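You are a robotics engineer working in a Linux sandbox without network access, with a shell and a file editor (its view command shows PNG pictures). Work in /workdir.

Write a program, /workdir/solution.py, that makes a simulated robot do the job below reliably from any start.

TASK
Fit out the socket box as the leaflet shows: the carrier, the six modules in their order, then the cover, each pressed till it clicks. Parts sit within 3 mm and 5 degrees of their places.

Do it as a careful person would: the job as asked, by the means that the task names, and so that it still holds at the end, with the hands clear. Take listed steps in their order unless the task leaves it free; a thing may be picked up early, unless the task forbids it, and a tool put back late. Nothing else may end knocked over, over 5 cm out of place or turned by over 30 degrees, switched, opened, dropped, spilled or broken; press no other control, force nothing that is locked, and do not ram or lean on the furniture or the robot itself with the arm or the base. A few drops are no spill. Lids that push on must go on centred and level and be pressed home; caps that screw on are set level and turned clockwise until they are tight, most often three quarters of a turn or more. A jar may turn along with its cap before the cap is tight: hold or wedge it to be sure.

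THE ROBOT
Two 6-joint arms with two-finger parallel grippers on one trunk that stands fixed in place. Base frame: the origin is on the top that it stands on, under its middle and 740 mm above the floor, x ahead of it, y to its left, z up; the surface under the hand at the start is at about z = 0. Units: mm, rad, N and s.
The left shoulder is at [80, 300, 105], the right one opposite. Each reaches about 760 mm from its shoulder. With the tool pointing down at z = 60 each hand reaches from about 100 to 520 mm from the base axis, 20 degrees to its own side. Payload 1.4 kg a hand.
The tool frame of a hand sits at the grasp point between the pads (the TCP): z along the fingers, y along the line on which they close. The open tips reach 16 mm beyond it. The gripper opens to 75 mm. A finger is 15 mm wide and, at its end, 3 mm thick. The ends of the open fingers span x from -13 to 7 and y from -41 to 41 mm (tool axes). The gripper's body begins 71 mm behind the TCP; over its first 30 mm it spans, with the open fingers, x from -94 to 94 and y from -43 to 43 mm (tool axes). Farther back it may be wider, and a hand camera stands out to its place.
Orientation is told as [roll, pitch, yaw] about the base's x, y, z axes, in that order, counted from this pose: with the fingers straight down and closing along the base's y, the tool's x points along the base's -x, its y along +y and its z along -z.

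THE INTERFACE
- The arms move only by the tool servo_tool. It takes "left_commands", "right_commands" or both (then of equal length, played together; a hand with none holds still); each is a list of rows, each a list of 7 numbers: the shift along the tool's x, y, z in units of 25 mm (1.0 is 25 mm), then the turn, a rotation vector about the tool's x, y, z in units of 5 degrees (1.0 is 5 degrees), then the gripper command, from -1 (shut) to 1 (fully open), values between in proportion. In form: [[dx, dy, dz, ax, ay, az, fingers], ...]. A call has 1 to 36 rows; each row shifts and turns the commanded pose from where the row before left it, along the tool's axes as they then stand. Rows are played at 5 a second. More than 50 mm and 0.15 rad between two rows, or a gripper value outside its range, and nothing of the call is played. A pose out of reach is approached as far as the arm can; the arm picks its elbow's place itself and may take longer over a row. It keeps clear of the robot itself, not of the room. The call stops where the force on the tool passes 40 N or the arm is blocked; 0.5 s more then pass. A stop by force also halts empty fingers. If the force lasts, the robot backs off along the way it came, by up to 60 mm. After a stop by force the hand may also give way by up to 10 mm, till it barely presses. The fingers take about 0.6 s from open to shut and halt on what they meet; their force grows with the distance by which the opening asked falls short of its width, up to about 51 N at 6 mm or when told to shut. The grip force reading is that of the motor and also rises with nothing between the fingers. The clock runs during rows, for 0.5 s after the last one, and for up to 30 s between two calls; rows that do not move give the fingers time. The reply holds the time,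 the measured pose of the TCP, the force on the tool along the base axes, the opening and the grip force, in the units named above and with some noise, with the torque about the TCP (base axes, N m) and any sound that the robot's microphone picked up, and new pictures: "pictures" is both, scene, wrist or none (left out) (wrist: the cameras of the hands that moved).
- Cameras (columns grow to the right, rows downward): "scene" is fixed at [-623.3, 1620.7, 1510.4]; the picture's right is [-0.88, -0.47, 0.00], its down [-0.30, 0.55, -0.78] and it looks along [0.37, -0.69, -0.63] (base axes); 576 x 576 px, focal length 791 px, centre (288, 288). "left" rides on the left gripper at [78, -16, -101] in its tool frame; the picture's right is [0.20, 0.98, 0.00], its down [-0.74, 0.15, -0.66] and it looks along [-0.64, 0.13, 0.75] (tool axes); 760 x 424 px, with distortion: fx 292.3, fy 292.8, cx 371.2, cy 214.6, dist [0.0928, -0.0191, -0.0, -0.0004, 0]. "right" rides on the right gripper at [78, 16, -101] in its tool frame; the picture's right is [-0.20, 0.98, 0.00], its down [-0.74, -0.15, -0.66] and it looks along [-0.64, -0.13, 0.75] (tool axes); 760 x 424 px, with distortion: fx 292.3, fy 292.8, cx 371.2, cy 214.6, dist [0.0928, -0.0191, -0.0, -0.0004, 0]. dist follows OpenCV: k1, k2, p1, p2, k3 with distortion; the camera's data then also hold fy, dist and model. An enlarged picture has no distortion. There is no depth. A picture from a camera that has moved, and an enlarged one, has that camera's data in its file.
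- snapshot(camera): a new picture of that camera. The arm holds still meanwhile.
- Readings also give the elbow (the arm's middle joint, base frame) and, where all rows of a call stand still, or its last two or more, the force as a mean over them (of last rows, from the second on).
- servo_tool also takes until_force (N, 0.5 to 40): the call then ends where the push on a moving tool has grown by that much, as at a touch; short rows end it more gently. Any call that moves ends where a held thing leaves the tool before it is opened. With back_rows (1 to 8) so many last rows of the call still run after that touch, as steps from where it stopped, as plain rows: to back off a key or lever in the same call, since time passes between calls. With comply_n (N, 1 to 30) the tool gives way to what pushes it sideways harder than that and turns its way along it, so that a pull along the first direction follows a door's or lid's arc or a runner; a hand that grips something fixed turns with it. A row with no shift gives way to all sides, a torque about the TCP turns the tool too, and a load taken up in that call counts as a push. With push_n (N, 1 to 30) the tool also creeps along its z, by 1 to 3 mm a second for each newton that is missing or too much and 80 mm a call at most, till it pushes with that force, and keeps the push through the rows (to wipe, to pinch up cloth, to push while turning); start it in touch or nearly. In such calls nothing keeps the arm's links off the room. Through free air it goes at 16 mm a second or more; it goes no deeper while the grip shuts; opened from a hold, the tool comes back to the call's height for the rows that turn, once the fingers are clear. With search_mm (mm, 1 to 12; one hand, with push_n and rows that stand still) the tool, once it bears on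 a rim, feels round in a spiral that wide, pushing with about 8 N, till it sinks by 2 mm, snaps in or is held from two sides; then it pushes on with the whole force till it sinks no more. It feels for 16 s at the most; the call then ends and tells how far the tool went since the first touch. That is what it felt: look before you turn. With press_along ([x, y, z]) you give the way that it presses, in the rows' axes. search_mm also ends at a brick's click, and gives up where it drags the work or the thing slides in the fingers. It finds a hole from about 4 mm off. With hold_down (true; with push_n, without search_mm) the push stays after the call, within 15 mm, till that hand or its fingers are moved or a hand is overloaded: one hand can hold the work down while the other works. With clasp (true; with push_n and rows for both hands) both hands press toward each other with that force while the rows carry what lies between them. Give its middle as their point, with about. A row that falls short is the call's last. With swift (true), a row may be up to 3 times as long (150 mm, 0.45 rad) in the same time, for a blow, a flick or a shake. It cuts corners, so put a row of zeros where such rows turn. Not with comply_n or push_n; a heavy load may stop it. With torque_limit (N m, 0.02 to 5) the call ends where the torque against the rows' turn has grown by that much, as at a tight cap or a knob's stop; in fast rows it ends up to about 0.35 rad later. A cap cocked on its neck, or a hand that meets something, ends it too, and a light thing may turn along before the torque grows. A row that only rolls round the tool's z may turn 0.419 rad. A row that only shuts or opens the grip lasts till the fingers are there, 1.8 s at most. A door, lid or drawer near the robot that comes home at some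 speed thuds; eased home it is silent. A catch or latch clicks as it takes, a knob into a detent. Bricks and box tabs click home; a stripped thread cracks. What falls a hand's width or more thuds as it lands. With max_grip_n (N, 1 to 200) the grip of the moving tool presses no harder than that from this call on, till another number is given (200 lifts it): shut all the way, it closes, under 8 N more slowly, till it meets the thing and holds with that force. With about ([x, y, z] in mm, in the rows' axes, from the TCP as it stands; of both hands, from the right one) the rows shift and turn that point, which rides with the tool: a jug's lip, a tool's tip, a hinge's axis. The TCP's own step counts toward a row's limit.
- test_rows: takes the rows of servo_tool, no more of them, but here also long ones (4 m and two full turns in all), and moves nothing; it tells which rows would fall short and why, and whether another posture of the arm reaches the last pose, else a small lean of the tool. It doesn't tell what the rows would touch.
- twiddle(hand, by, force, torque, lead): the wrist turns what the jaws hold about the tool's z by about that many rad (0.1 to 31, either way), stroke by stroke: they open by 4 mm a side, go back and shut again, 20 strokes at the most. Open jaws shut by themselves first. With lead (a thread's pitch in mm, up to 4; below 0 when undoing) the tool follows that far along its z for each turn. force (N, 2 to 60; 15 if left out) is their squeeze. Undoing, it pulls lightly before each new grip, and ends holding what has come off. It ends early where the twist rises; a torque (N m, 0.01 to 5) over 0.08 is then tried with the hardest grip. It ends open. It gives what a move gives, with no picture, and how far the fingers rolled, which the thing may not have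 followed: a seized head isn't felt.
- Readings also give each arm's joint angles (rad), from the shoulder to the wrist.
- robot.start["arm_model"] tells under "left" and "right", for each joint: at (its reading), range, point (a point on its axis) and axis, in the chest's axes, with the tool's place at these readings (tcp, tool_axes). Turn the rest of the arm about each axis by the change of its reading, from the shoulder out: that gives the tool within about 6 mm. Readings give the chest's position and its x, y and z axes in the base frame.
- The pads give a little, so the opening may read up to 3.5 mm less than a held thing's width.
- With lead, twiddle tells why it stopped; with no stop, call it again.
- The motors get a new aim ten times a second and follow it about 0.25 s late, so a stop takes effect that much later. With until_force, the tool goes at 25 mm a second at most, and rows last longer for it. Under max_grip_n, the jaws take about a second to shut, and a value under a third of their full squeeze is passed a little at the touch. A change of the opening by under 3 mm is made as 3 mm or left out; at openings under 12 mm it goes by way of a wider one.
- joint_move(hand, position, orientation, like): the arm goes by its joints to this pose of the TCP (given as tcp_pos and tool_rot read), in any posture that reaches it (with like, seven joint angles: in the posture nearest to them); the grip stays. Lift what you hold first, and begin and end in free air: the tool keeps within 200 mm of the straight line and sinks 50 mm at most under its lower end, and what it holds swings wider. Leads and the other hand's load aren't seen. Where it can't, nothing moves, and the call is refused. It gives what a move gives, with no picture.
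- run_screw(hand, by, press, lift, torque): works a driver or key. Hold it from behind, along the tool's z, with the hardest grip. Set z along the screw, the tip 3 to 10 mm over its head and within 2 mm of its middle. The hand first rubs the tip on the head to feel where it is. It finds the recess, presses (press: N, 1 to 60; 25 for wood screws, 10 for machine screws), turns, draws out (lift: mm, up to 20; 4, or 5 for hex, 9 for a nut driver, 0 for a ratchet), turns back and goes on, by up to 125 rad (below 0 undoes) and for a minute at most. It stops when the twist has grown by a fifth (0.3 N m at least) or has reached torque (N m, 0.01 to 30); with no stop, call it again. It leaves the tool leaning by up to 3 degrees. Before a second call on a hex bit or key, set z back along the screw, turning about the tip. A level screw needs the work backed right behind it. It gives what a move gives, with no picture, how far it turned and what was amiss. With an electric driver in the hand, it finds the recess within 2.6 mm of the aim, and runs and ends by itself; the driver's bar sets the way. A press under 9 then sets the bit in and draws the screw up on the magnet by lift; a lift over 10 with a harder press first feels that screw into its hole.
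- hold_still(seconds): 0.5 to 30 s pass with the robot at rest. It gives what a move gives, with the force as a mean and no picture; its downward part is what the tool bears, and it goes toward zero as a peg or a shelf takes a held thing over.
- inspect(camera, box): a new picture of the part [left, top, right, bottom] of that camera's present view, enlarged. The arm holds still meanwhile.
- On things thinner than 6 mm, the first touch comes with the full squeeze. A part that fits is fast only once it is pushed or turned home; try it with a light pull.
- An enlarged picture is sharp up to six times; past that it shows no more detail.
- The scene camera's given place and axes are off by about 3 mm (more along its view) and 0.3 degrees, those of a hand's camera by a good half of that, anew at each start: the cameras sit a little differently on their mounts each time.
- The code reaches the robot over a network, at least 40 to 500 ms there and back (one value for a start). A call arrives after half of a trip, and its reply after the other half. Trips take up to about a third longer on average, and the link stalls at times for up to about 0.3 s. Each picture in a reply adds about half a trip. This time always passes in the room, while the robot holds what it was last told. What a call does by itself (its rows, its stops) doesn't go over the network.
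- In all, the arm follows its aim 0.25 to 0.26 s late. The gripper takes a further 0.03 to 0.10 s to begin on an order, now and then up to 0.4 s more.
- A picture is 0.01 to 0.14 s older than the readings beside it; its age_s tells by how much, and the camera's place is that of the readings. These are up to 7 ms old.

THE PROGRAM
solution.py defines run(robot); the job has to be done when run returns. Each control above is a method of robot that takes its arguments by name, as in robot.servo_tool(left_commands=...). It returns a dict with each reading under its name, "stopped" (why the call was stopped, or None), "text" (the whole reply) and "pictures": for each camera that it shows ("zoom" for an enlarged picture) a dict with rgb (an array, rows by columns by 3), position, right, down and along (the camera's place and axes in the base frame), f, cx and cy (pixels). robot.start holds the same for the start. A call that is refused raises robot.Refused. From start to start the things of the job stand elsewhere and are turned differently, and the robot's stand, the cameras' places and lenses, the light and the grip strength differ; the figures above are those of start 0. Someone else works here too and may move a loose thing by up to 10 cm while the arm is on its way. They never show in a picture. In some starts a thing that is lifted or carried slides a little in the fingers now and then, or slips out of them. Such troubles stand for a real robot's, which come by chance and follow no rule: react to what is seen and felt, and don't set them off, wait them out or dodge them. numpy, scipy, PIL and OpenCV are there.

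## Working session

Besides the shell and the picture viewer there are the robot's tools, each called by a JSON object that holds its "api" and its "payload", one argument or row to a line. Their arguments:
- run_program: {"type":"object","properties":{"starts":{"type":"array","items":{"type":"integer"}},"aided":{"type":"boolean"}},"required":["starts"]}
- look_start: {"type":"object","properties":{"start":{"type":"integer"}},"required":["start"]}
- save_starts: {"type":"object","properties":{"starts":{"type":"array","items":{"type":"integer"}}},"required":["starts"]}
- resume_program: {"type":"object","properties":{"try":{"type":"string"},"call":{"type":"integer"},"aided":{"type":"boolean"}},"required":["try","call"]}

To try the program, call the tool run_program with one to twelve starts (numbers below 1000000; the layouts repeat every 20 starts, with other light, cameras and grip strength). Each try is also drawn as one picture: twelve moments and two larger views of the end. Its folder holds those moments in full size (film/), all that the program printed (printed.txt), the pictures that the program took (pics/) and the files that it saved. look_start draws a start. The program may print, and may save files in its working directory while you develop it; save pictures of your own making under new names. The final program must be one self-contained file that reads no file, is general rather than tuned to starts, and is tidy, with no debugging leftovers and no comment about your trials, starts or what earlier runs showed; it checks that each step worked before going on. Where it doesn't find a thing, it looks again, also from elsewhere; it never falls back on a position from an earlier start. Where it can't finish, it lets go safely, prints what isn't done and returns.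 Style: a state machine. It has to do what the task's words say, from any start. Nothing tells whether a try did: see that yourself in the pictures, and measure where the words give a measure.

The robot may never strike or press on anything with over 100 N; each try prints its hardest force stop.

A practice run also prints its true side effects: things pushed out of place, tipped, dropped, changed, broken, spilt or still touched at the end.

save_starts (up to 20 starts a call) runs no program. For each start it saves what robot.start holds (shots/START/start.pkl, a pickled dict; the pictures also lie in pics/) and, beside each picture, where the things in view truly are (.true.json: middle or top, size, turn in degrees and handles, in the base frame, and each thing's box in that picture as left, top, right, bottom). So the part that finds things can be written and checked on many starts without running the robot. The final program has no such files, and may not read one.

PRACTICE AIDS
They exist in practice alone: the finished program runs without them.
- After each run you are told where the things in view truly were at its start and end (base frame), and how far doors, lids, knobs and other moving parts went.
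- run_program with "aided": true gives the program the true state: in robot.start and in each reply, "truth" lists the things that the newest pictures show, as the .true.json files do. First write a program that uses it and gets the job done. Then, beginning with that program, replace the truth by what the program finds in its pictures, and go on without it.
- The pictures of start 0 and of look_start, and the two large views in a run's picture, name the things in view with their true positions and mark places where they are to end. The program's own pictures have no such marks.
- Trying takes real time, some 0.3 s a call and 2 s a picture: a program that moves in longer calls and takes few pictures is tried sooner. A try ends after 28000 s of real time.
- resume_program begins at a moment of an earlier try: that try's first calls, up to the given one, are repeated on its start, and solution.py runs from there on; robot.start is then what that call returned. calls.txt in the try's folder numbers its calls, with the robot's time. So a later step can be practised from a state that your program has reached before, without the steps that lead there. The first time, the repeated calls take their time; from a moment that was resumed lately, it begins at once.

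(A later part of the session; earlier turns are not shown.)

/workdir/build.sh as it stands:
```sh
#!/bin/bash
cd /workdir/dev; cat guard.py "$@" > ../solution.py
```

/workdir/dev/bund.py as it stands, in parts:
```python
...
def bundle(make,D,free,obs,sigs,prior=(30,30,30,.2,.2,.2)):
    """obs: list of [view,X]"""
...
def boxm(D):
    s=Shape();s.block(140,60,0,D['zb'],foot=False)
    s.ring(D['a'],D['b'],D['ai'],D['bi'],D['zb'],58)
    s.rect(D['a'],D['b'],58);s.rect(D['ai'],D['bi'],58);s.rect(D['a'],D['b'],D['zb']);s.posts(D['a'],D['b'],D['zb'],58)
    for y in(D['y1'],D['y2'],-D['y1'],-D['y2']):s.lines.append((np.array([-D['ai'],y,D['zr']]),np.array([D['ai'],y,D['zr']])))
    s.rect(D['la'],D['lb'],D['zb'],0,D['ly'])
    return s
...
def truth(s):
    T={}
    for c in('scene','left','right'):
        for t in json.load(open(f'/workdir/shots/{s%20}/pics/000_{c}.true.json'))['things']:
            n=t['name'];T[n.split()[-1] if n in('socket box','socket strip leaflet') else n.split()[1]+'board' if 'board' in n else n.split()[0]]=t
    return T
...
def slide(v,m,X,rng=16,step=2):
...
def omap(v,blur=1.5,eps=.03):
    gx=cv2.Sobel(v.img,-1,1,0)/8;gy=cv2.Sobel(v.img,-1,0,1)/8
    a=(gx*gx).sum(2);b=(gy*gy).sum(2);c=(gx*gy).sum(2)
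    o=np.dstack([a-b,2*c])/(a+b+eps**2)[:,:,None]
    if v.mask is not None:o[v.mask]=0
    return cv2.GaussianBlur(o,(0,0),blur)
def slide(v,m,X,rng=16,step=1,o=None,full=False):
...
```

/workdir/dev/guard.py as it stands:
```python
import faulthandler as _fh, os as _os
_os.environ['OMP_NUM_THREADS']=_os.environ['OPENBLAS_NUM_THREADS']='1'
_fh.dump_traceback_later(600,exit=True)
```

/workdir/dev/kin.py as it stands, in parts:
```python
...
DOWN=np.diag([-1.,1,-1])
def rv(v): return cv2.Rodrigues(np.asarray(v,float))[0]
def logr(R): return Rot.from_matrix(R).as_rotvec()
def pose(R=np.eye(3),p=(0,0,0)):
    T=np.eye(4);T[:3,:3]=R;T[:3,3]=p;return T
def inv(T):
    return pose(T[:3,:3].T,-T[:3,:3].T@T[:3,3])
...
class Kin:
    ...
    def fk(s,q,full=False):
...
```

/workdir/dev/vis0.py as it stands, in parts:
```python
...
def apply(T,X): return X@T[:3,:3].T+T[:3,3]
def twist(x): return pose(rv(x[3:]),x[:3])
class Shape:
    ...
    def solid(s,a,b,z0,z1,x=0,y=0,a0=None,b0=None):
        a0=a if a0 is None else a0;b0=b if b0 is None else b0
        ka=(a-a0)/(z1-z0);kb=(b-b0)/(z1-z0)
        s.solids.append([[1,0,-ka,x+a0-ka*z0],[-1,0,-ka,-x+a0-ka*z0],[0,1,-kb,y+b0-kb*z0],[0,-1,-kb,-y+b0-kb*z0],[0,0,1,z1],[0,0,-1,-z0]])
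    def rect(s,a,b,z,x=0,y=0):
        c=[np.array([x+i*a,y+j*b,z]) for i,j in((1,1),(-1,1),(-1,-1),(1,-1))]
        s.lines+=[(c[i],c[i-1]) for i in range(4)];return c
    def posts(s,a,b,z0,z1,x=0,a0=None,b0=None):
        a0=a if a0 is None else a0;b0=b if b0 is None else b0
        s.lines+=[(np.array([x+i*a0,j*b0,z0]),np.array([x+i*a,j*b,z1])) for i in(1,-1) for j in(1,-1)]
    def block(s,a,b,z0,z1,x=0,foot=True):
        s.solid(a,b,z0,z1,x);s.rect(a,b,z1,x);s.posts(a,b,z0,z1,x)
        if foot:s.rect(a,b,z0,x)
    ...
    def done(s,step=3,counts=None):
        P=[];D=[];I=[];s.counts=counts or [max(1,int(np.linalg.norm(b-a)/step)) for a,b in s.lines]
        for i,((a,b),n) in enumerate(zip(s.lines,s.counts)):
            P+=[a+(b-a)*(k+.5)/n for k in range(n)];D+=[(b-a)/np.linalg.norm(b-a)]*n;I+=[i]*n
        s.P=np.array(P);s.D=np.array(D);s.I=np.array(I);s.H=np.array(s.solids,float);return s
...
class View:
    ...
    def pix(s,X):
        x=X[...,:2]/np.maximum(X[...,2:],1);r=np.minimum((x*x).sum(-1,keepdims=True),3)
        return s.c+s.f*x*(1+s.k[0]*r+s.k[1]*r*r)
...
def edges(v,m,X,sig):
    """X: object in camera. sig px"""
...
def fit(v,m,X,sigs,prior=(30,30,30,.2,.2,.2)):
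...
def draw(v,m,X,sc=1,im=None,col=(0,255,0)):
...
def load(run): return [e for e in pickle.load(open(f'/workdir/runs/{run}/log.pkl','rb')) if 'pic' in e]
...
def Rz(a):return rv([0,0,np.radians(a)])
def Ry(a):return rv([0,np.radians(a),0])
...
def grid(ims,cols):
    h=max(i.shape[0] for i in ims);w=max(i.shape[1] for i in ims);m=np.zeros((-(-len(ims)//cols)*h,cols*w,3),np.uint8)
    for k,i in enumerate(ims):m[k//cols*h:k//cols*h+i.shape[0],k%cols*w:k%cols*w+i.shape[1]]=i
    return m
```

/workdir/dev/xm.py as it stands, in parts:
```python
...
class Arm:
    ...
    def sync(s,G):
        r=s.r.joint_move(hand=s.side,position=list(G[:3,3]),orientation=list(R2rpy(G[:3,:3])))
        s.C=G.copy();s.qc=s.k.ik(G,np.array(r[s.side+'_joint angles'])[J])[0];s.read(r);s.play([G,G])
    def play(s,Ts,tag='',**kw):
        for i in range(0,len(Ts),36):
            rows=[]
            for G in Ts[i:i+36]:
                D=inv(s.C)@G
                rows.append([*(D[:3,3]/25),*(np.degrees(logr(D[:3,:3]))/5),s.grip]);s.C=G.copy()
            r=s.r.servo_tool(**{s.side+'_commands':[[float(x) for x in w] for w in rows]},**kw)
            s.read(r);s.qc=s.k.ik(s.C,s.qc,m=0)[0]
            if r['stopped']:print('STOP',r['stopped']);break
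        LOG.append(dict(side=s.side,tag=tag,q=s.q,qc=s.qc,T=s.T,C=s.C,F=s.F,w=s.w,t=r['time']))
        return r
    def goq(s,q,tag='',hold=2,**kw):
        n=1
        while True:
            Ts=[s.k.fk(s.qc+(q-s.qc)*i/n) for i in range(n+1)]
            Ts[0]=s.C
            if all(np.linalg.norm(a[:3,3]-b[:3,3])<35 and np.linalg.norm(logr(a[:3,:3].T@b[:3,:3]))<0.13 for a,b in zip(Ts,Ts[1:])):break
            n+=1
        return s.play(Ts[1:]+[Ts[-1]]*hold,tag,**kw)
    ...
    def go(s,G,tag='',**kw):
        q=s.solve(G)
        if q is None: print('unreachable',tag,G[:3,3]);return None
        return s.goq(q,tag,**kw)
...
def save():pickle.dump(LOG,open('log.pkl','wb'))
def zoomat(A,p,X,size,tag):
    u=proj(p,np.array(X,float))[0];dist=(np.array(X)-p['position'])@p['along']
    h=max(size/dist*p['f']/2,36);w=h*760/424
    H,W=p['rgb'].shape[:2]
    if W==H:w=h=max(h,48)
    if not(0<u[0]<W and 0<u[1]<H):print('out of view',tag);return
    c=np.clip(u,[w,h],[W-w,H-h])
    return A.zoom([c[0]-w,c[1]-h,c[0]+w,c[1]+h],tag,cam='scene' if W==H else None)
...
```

View /tmp/a.png

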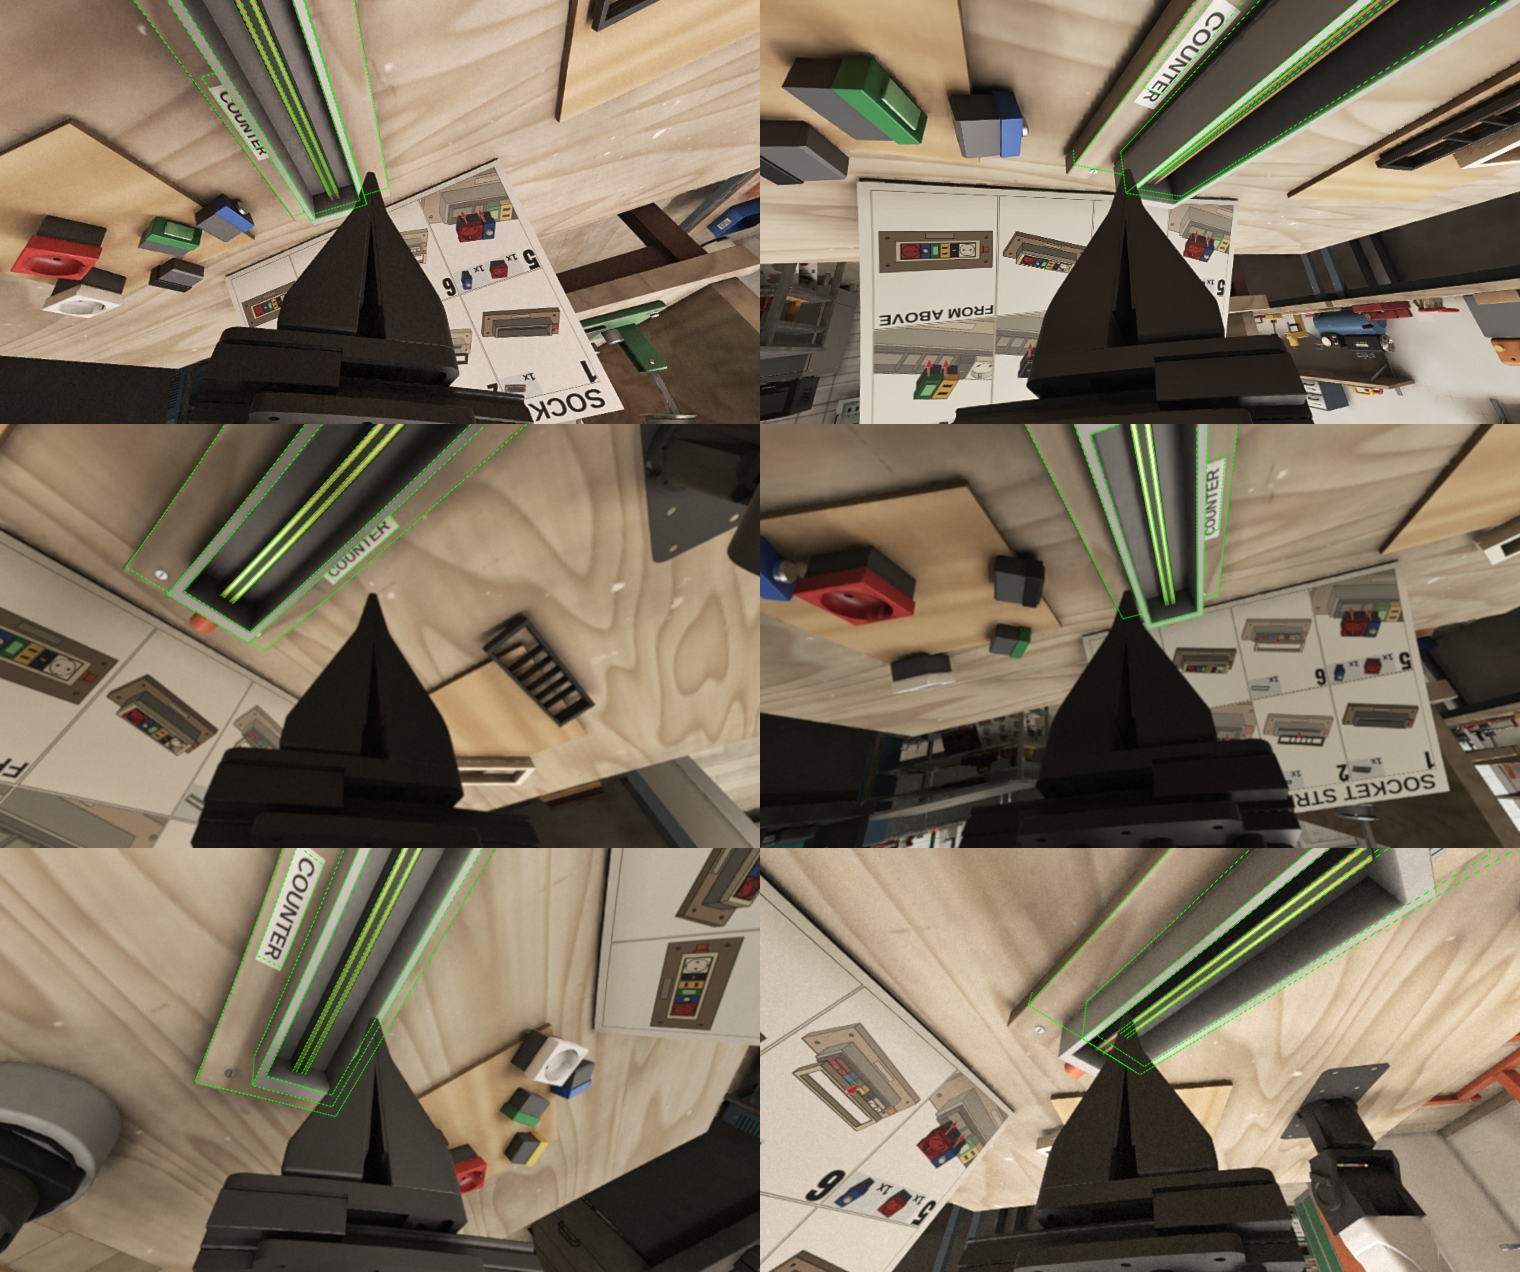

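```bash
cd /workdir; cat >> dev/bund.py <<'E'
def shutmask(v,side):
    pl=np.array([(180,424),(200,320),(270,315),(280,280),(362,160),(385,160),(465,280),(470,380),(540,385),(540,424)])
    if side=='right':pl=np.c_[742-pl[:,0],pl[:,1]]
    k=np.zeros(v.rgb.shape[:2],np.uint8);cv2.fillPoly(k,[pl],1);v.mask=k>0;return v
def info(v,m,X,sig=1):
    i,tg,n,w,d=edges(v,m,X,sig)
    f=lambda X:((v.pix(apply(X,m.P[i]))-tg)*n).sum(1)
    r=f(X);Jm=np.array([(f(X@twist(np.eye(6)[k]*e))-r)/e for k,e in enumerate([.01]*3+[1e-4]*3)]).T
    ww=w/(1+(r/(0.5*sig))**2)/(0.5*sig)**2*.1
    return Jm.T@(Jm*ww[:,None])
BOXD=dict(zb=16.5,a=105,b=30,ai=95.3,bi=24.7,y1=2.1,y2=5,zr=40.6,la=34,lb=8.4,ly=-45.5)
E
cat > /tmp/t.py <<'E'
import sys;sys.path.insert(0,'/workdir/dev')
from bund import *
from scipy.optimize import least_squares
m=boxm(BOXD).done(4);ALL=pickle.load(open('/tmp/boxfits.pkl','rb'))
def dlog(D):return np.r_[D[:3,3],logr(D[:3,:3])]
def grav(k,q):
    T,P,A=k.fk(q,True);pts=[(P[1]+P[2])/2,(P[2]+P[3])/2,P[4],T[:3,3]-110*T[:3,2]];ms=[1.3,1.,.7,1.1];first=[1,2,3,5]
    return np.array([sum(A[j]@np.cross(p-P[j],[0,0,-9.8e-3*mm]) for p,mm,f in zip(pts,ms,first) if j<=f) for j in range(6)])
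OUT=[]
for s in(6,12,13):
  st=pickle.load(open(f'/workdir/shots/{s}/start.pkl','rb'))
  for side in('left','right'):
    k=Kin(st,side);A=[a for a in ALL if a['s']==s and a['side']==side]
    V=[shutmask(View(e['pic']),side) for e in load(f'008_start{s}') if e['tag']=='cal' and e['side']==side]
    for a,v in zip(A,V):
        a['g']=grav(k,a['q']);a['M']=inv(a['T'])@a['cam'];a['fix']=inv(k.fk(a['q']))@a['T'];a['H']=info(v,m,a['X'])
    def pred(x,a):
        q=a['q']+x[:6]+x[12:18]*a['g']+x[18:24]*np.clip((a['qc']-a['q'])/.005,-1,1)
        return inv(pose(p=x[24:27])@k.fk(q)@a['fix']@twist(x[6:12])@a['M'])@a['B']
    for name,sd in [('offs+tool',[.05]*6+[5]*3+[.08]*3+[1e-6]*12+[2,2,1]),('all',[.05]*6+[5]*3+[.08]*3+[.01]*6+[.01]*6+[2,2,1])]:
        sd=np.array(sd);x=np.zeros(27)
        for rep in range(3):
            Ls=[np.linalg.cholesky(np.linalg.inv(np.linalg.inv(a['H']+np.diag([1e-3]*3+[1]*3))+np.diag([.5]*3+[.003]*3)**2)).T for a in A]
            def res(y):
                o=[y]
                for a,L in zip(A,Ls):
                    r=L@dlog(inv(a['X'])@pred(y*sd,a));o.append(r/np.sqrt(1+r@r/30)**.8)
                return np.concatenate(o)
            x=least_squares(res,x/sd,max_nfev=15).x*sd
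            for a,v in zip(A,V):
                Xp=pred(x,a);X,sc=fit(v,m,slide(v,m,Xp,6),[3,2,1.5,1,1],(4,4,4,.02,.02,.02))
                if sc>a['sc']-.02:a['X'],a['sc'],a['H']=X,sc,info(v,m,X)
        E=np.array([dlog(inv(a['X'])@pred(x,a)) for a in A]);E[:,3:]*=57.3
        print(s,side,name,'rms',np.sqrt((E**2).mean(0)),'med',np.median(abs(E),0))
        print('   off',np.degrees(x[:6]),'tool',x[6:9],np.degrees(x[9:12]),*(['flex',x[12:18]*1e3,'lash',x[18:24]*1e3] if name=='all' else []),x[24:])
    print('   sc',np.array([a['sc'] for a in A]))
pickle.dump(ALL,open('/tmp/boxfits2.pkl','wb'))
E
time timeout 500 python3 /tmp/t.py
```

```text
6 left offs+tool rms [2.93 1.15 1.5  0.96 0.73 0.3 ] med [0.93 0.44 0.71 0.82 0.55 0.15]
   off [-1.16 -0.35  0.01  0.13 -1.49  0.23] tool [ 0.74 -0.41  0.2 ] [ 0.01  0.59 -0.27] [-2.34  1.05 -1.55]
6 left all rms [3.43 1.11 1.44 0.91 0.82 0.26] med [0.88 0.52 0.63 0.68 0.32 0.1 ]
   off [-1.01 -1.21  1.18 -0.73 -1.49  0.05] tool [ 0.8  -0.24  0.32] [-0.05  0.87 -0.56] flex [ 0.    1.34 -1.24 14.52  7.61 -5.63] lash [-0.52  0.76 -0.78 -1.86  2.12 -0.37] [-2.08  1.02 -0.24]
   sc [0.76 0.73 0.67 0.77 0.75 0.73 0.63 0.71 0.78]
6 right offs+tool rms [3.07 6.35 5.04 1.78 0.63 0.59] med [2.16 0.91 1.43 1.68 0.57 0.52]
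   off [-0.6   1.6  -1.25  3.76  2.53 -1.12] tool [-2.41  0.   -3.09] [-0.56 -0.23 -2.29] [0.22 3.47 0.53]
6 right all rms [1.28 3.13 2.81 0.88 0.72 0.63] med [0.46 1.37 2.37 0.54 0.68 0.48]
   off [-0.74  4.21 -2.47  4.62  2.46 -0.68] tool [-2.57  1.4  -9.65] [ 0.4  -0.09 -2.92] flex [ 0.   -1.67 -0.54 -5.5  -4.85  9.04] lash [-1.86 -0.19  0.3  -3.5   0.98 -1.01] [-0.18  4.14  0.95]
   sc [0.73 0.75 0.73 0.65 0.75 0.68 0.74 0.79 0.69]
12 left offs+tool rms [2.41 2.77 3.07 1.37 0.62 0.3 ] med [1.01 0.62 0.77 0.86 0.55 0.26]
   off [ 0.95  0.01  0.24 -0.75  2.52 -0.52] tool [ 0.09  1.53 -2.07] [0.59 0.57 1.  ] [-2.4  -1.11 -0.68]
12 left all rms [1.81 2.53 2.67 1.22 0.61 0.23] med [0.69 0.54 0.68 0.8  0.45 0.14]
   off [ 1.02 -1.1   0.37 -0.57  2.66 -0.64] tool [-0.01  1.9   1.09] [0.67 0.97 0.81] flex [ 0.    2.64 -1.33 18.72 11.18 -4.12] lash [-2.69 -2.84  0.02  0.69 -2.18 -0.9 ] [-2.56 -2.16 -0.31]
   sc [0.66 0.66 0.7  0.73 0.68 0.73 0.73 0.69 0.71]
12 right offs+tool rms [1.9  2.62 3.59 1.09 0.8  0.51] med [0.63 1.91 3.88 1.18 0.47 0.2 ]
   off [-0.76  1.12  0.87  2.28  2.51  0.01] tool [-1.14  1.46 -6.57] [-0.28  0.8  -0.54] [2.8  4.26 0.78]
12 right all rms [2.14 2.09 3.04 0.92 0.77 0.28] med [1.06 2.01 3.34 0.72 0.36 0.11]
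   off [-0.81  0.9  -4.58  3.23  2.67 -0.22] tool [-1.7   1.71 -6.65] [-0.36  1.   -0.41] flex [ -0.     1.2   12.76 -11.09  -0.22  -0.98] lash [-3.37 -1.84 -0.75  0.81 -2.85  2.55] [1.35 3.5  0.62]
   sc [0.74 0.72 0.71 0.77 0.68 0.69 0.74 0.63 0.73]
13 left offs+tool rms [2.35 1.8  2.64 0.85 1.22 0.33] med [1.2  0.32 2.37 0.34 0.49 0.23]
   off [-1.17  1.32  0.07 -0.53 -3.47  0.91] tool [-2.33 -1.94 -6.18] [-0.29  1.8  -1.45] [-2.14  4.26  0.69]
13 left all rms [1.61 2.25 2.21 0.97 0.81 0.28] med [0.6  0.68 0.52 0.92 0.39 0.22]
   off [-0.8  -1.76 -0.89 -0.56 -2.5   0.95] tool [-1.66 -1.11 -2.87] [ 0.6   1.41 -1.78] flex [-0.    4.51  4.72 -3.28 12.03 -2.61] lash [-0.72  0.56  2.7   0.05 -1.98  0.04] [-1.57  2.22  0.54]
   sc [0.69 0.8  0.7  0.69 0.7  0.7  0.72 0.69 0.71]
13 right offs+tool rms [1.45 1.56 1.91 0.97 0.77 0.52] med [0.83 1.38 1.09 0.8  0.63 0.25]
   off [-0.22  0.11  1.08  0.62  2.58 -0.36] tool [-2.52  0.59 -3.52] [-0.45  1.97 -1.11] [3.98 3.42 0.17]
13 right all rms [0.91 1.54 1.66 0.81 0.53 0.35] med [0.28 1.18 0.46 0.81 0.44 0.28]
   off [-0.25  0.8  -5.12  1.97  2.81 -0.59] tool [-2.01  0.92  1.97] [-0.35  1.28 -1.03] flex [ 0.   -0.66 13.04  1.64 -4.63 -7.05] lash [-2.89 -2.25 -1.12 -2.25 -5.78 -1.43] [0.91 3.05 0.29]
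   sc [0.64 0.7  0.71 0.62 0.62 0.66 0.77 0.69 0.69]
real	0m34.274s
user	0m34.077s
sys	0m0.348s
```

```bash
cd /workdir; cat >> dev/bund.py <<'E'
def modm(D):
    s=Shape();s.block(D['ca'],D['cb'],D['zc'],38);s.solid(D['ba'],D['bb'],D['zh'],D['zc']);s.solid(D['ba'],D['bb'],0,D['zh'],a0=D['fa'],b0=D['fb'])
    s.rect(D['ba'],D['bb'],D['zh']);s.posts(D['ba'],D['bb'],D['zh'],D['zc']);s.rect(D['fa'],D['fb'],0);s.posts(D['ba'],D['bb'],0,D['zh'],a0=D['fa'],b0=D['fb'])
    return s
E
cat > /tmp/t.py <<'E'
import sys;sys.path.insert(0,'/workdir/dev')
from bund import *
T=truth(15);ims=[]
for kinds,D in[(('yellow','green','blue','black'),dict(ca=11.25,cb=22.5,zc=26,ba=9.5,bb=20.7,zh=3.5,fa=7.5,fb=18.7)),(('white','red'),dict(ca=22.5,cb=22.5,zc=26,ba=21,bb=20.7,zh=3.5,fa=19,fb=18.7))]:
  m=modm(D).done(1.5);obs=[]
  for e in load('007_start15'):
    if e['kind']!='zoom' or e['tag'] not in kinds:continue
    v=View(e['pic']);t=T[e['tag']];o=omap(v,3);c=[]
    for a in(-5,0,5):
      for r in((-12,0,12) if t['tilt'] else (0,)):
       for sc in(.95,1,1.05):
        X=inv(v.T)@pose(Rz(t['yaw']+a)@rv([np.radians(r),0,0])@Ry(t['tilt']),t['centre'])@pose(p=[0,0,-19]);X[:3,3]*=sc
        c.append(slide(v,m,X,22,o=o,full=True))
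    c.sort(key=lambda x:-x[1])
    X,sc=max([fit(v,m,x[0],[10,8,6,4,3,2]) for x in c[:5]],key=lambda x:x[1]);obs.append([v,X])
  D=bundle(modm,D,[k for k in D if k!='cb'] if 'green' in kinds else ['ca','zc','ba','bb'],obs,[3,3,2,2,1.5,1.5,1,1,1]);m=modm(D).done(1.5)
  for v,X in obs:
    c=np.clip(v.pix(apply(X,np.array([0,0,19.]))).astype(int),190,[570,234]);ims.append(draw(v,m,X)[c[1]-190:c[1]+190,c[0]-190:c[0]+190])
cv2.imwrite('/tmp/a.png',grid(ims,4))
P=[pickle.load(open(f'/workdir/shots/{s}/start.pkl','rb'))['pictures']['right']['rgb'] for s in (9,)]
Q=[e for e in load('008_start6') if e['tag']=='cal' and e['side']=='right'][0]
a=np.vstack([P[0][140:],View(Q['pic']).rgb[140:]])[:,110:670,::-1];a=cv2.resize((255*(a/255.)**.45).astype(np.uint8),None,fx=2,fy=2,interpolation=cv2.INTER_CUBIC)
cv2.imwrite('/tmp/b.png',a)
E
time timeout 500 python3 /tmp/t.py
```

```text
ca=12.44(0.18) zc=26.12(0.08) ba=9.42(0.15) bb=21.23(0.05) zh=3.11(0.06) fa=7.20(0.18) fb=18.78(0.11) scores [0.39 0.41 0.36 0.36 0.37 0.3  0.36 0.35 0.34 0.52 0.36 0.47]
ca=22.50(0.05) zc=25.60(0.17) ba=20.81(0.08) bb=20.58(0.09) scores [0.75 0.7  0.71 0.68]
real	0m13.923s
user	0m13.991s
sys	0m0.120s
```

View /tmp/a.png

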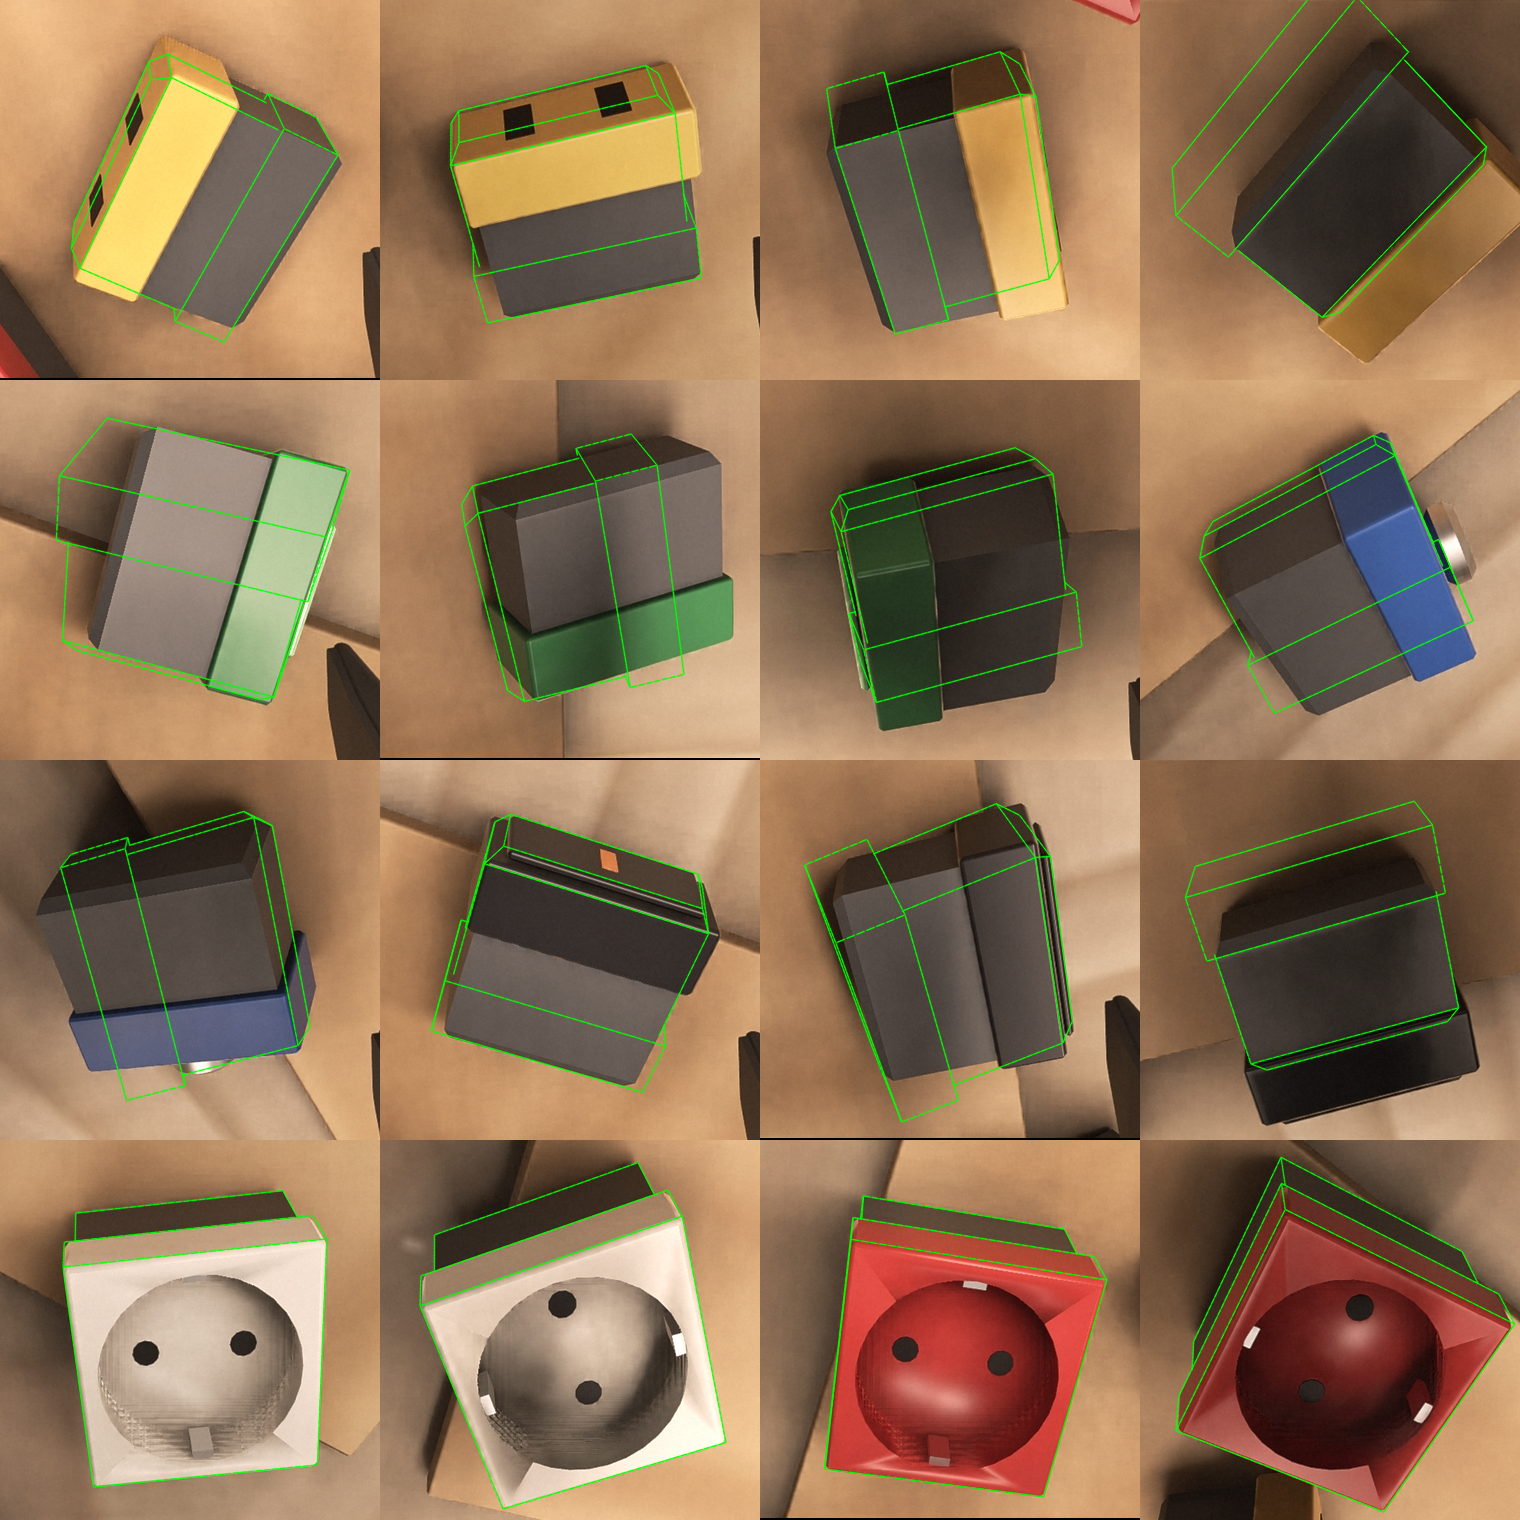

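View /tmp/b.png

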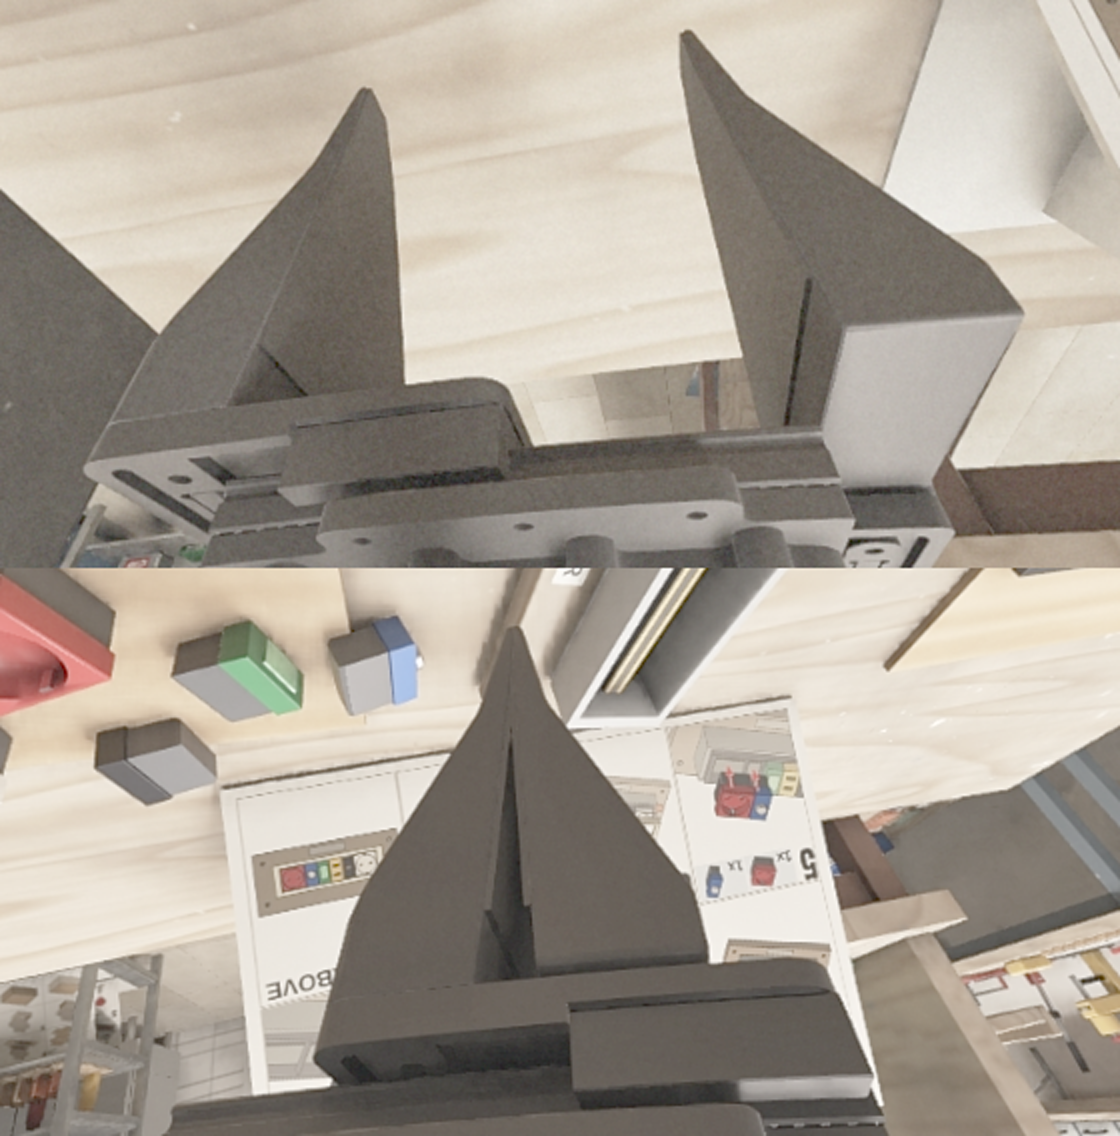

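```bash
cd /workdir; cat > dev/e5.py <<'E'
def run(robot):
    L=Arm(robot,'left');R=Arm(robot,'right')
    L.sync(pose(DOWN,[300,300,140]));R.sync(pose(DOWN,[300,-300,140]))
    p=robot.start['pictures']['scene']
    a=np.degrees(np.arctan2(p['along'][1],p['along'][0]))
    for g,yaw in((1,a-90+180),(1,a+180-360+180)):
        yaw=(yaw+90)%180-90
        L.grip=g;L.go(pose(Rz(yaw)@DOWN,[250,250,150]),hold=5)
        zoomat(L,p,L.T[:3,3]-L.T[:3,2]*110,330,'side');zoomat(L,p,L.T[:3,3]-L.T[:3,2]*40,170,'side')
    save()
E
sed -i 's/        while True:/        for _ in range(80):/; s/s.read(r);s.qc=s.k.ik(s.C,s.qc,m=0)\[0\]/s.read(r);s.qc=s.k.ik(s.C,s.q,m=0)[0]/' dev/xm.py; ./build.sh kin.py xm.py e5.py; grep -n "while" solution.py
```

```text
(no output)
```

{"api": "run_program", "payload": {
  "starts": [13]
}}

```text
start 13: the program ran to its end; ended at 15 s after 10 calls; force stops 0; side effects: none; picture: runs/009_start13/film.png
truly, at the start (base frame, mm): socket box middle [257.0, 17.0, 29.0], turned -143.0 degrees; carrier frame middle [286.0, 380.0, 16.0], turned -103.0 degrees; white power socket middle [406.0, -174.0, 28.0], turned 47.0 degrees; black rocker module middle [248.0, -217.0, 20.0], turned -145.0 degrees; yellow charger module middle [376.0, -333.0, 20.0], turned 142.0 degrees; green pilot light middle [383.0, -250.0, 20.0], turned 39.0 degrees; blue dimmer module middle [452.0, -250.0, 16.0], turned 2.0 degrees; red power socket middle [279.0, -290.0, 28.0], turned 73.0 degrees; cover frame middle [416.0, 378.0, 19.0], turned -77.0 degrees; socket module board middle [336.0, -270.0, 5.0], turned -88.0 degrees; socket cover board middle [315.0, 319.0, 5.0], turned -93.0 degrees; socket strip leaflet middle [578.0,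 11.0, 133.0], turned -88.0 degrees
truly, at the end (base frame, mm): socket box middle [257.0, 17.0, 29.0], turned -143.0 degrees; carrier frame middle [286.0, 380.0, 16.0], turned -103.0 degrees; white power socket middle [406.0, -174.0, 28.0], turned 47.0 degrees; black rocker module middle [248.0, -217.0, 20.0], turned -145.0 degrees; yellow charger module middle [376.0, -333.0, 20.0], turned 142.0 degrees; green pilot light middle [383.0, -250.0, 20.0], turned 39.0 degrees; blue dimmer module middle [452.0, -250.0, 16.0], turned 2.0 degrees; red power socket middle [279.0, -290.0, 28.0], turned 73.0 degrees; cover frame middle [416.0, 378.0, 19.0], turned -77.0 degrees; socket module board middle [336.0, -270.0, 5.0], turned -88.0 degrees; socket cover board middle [315.0, 319.0, 5.0], turned -93.0 degrees; socket strip leaflet middle [578.0, 11.0, 133.0], turned -88.0 degrees
```

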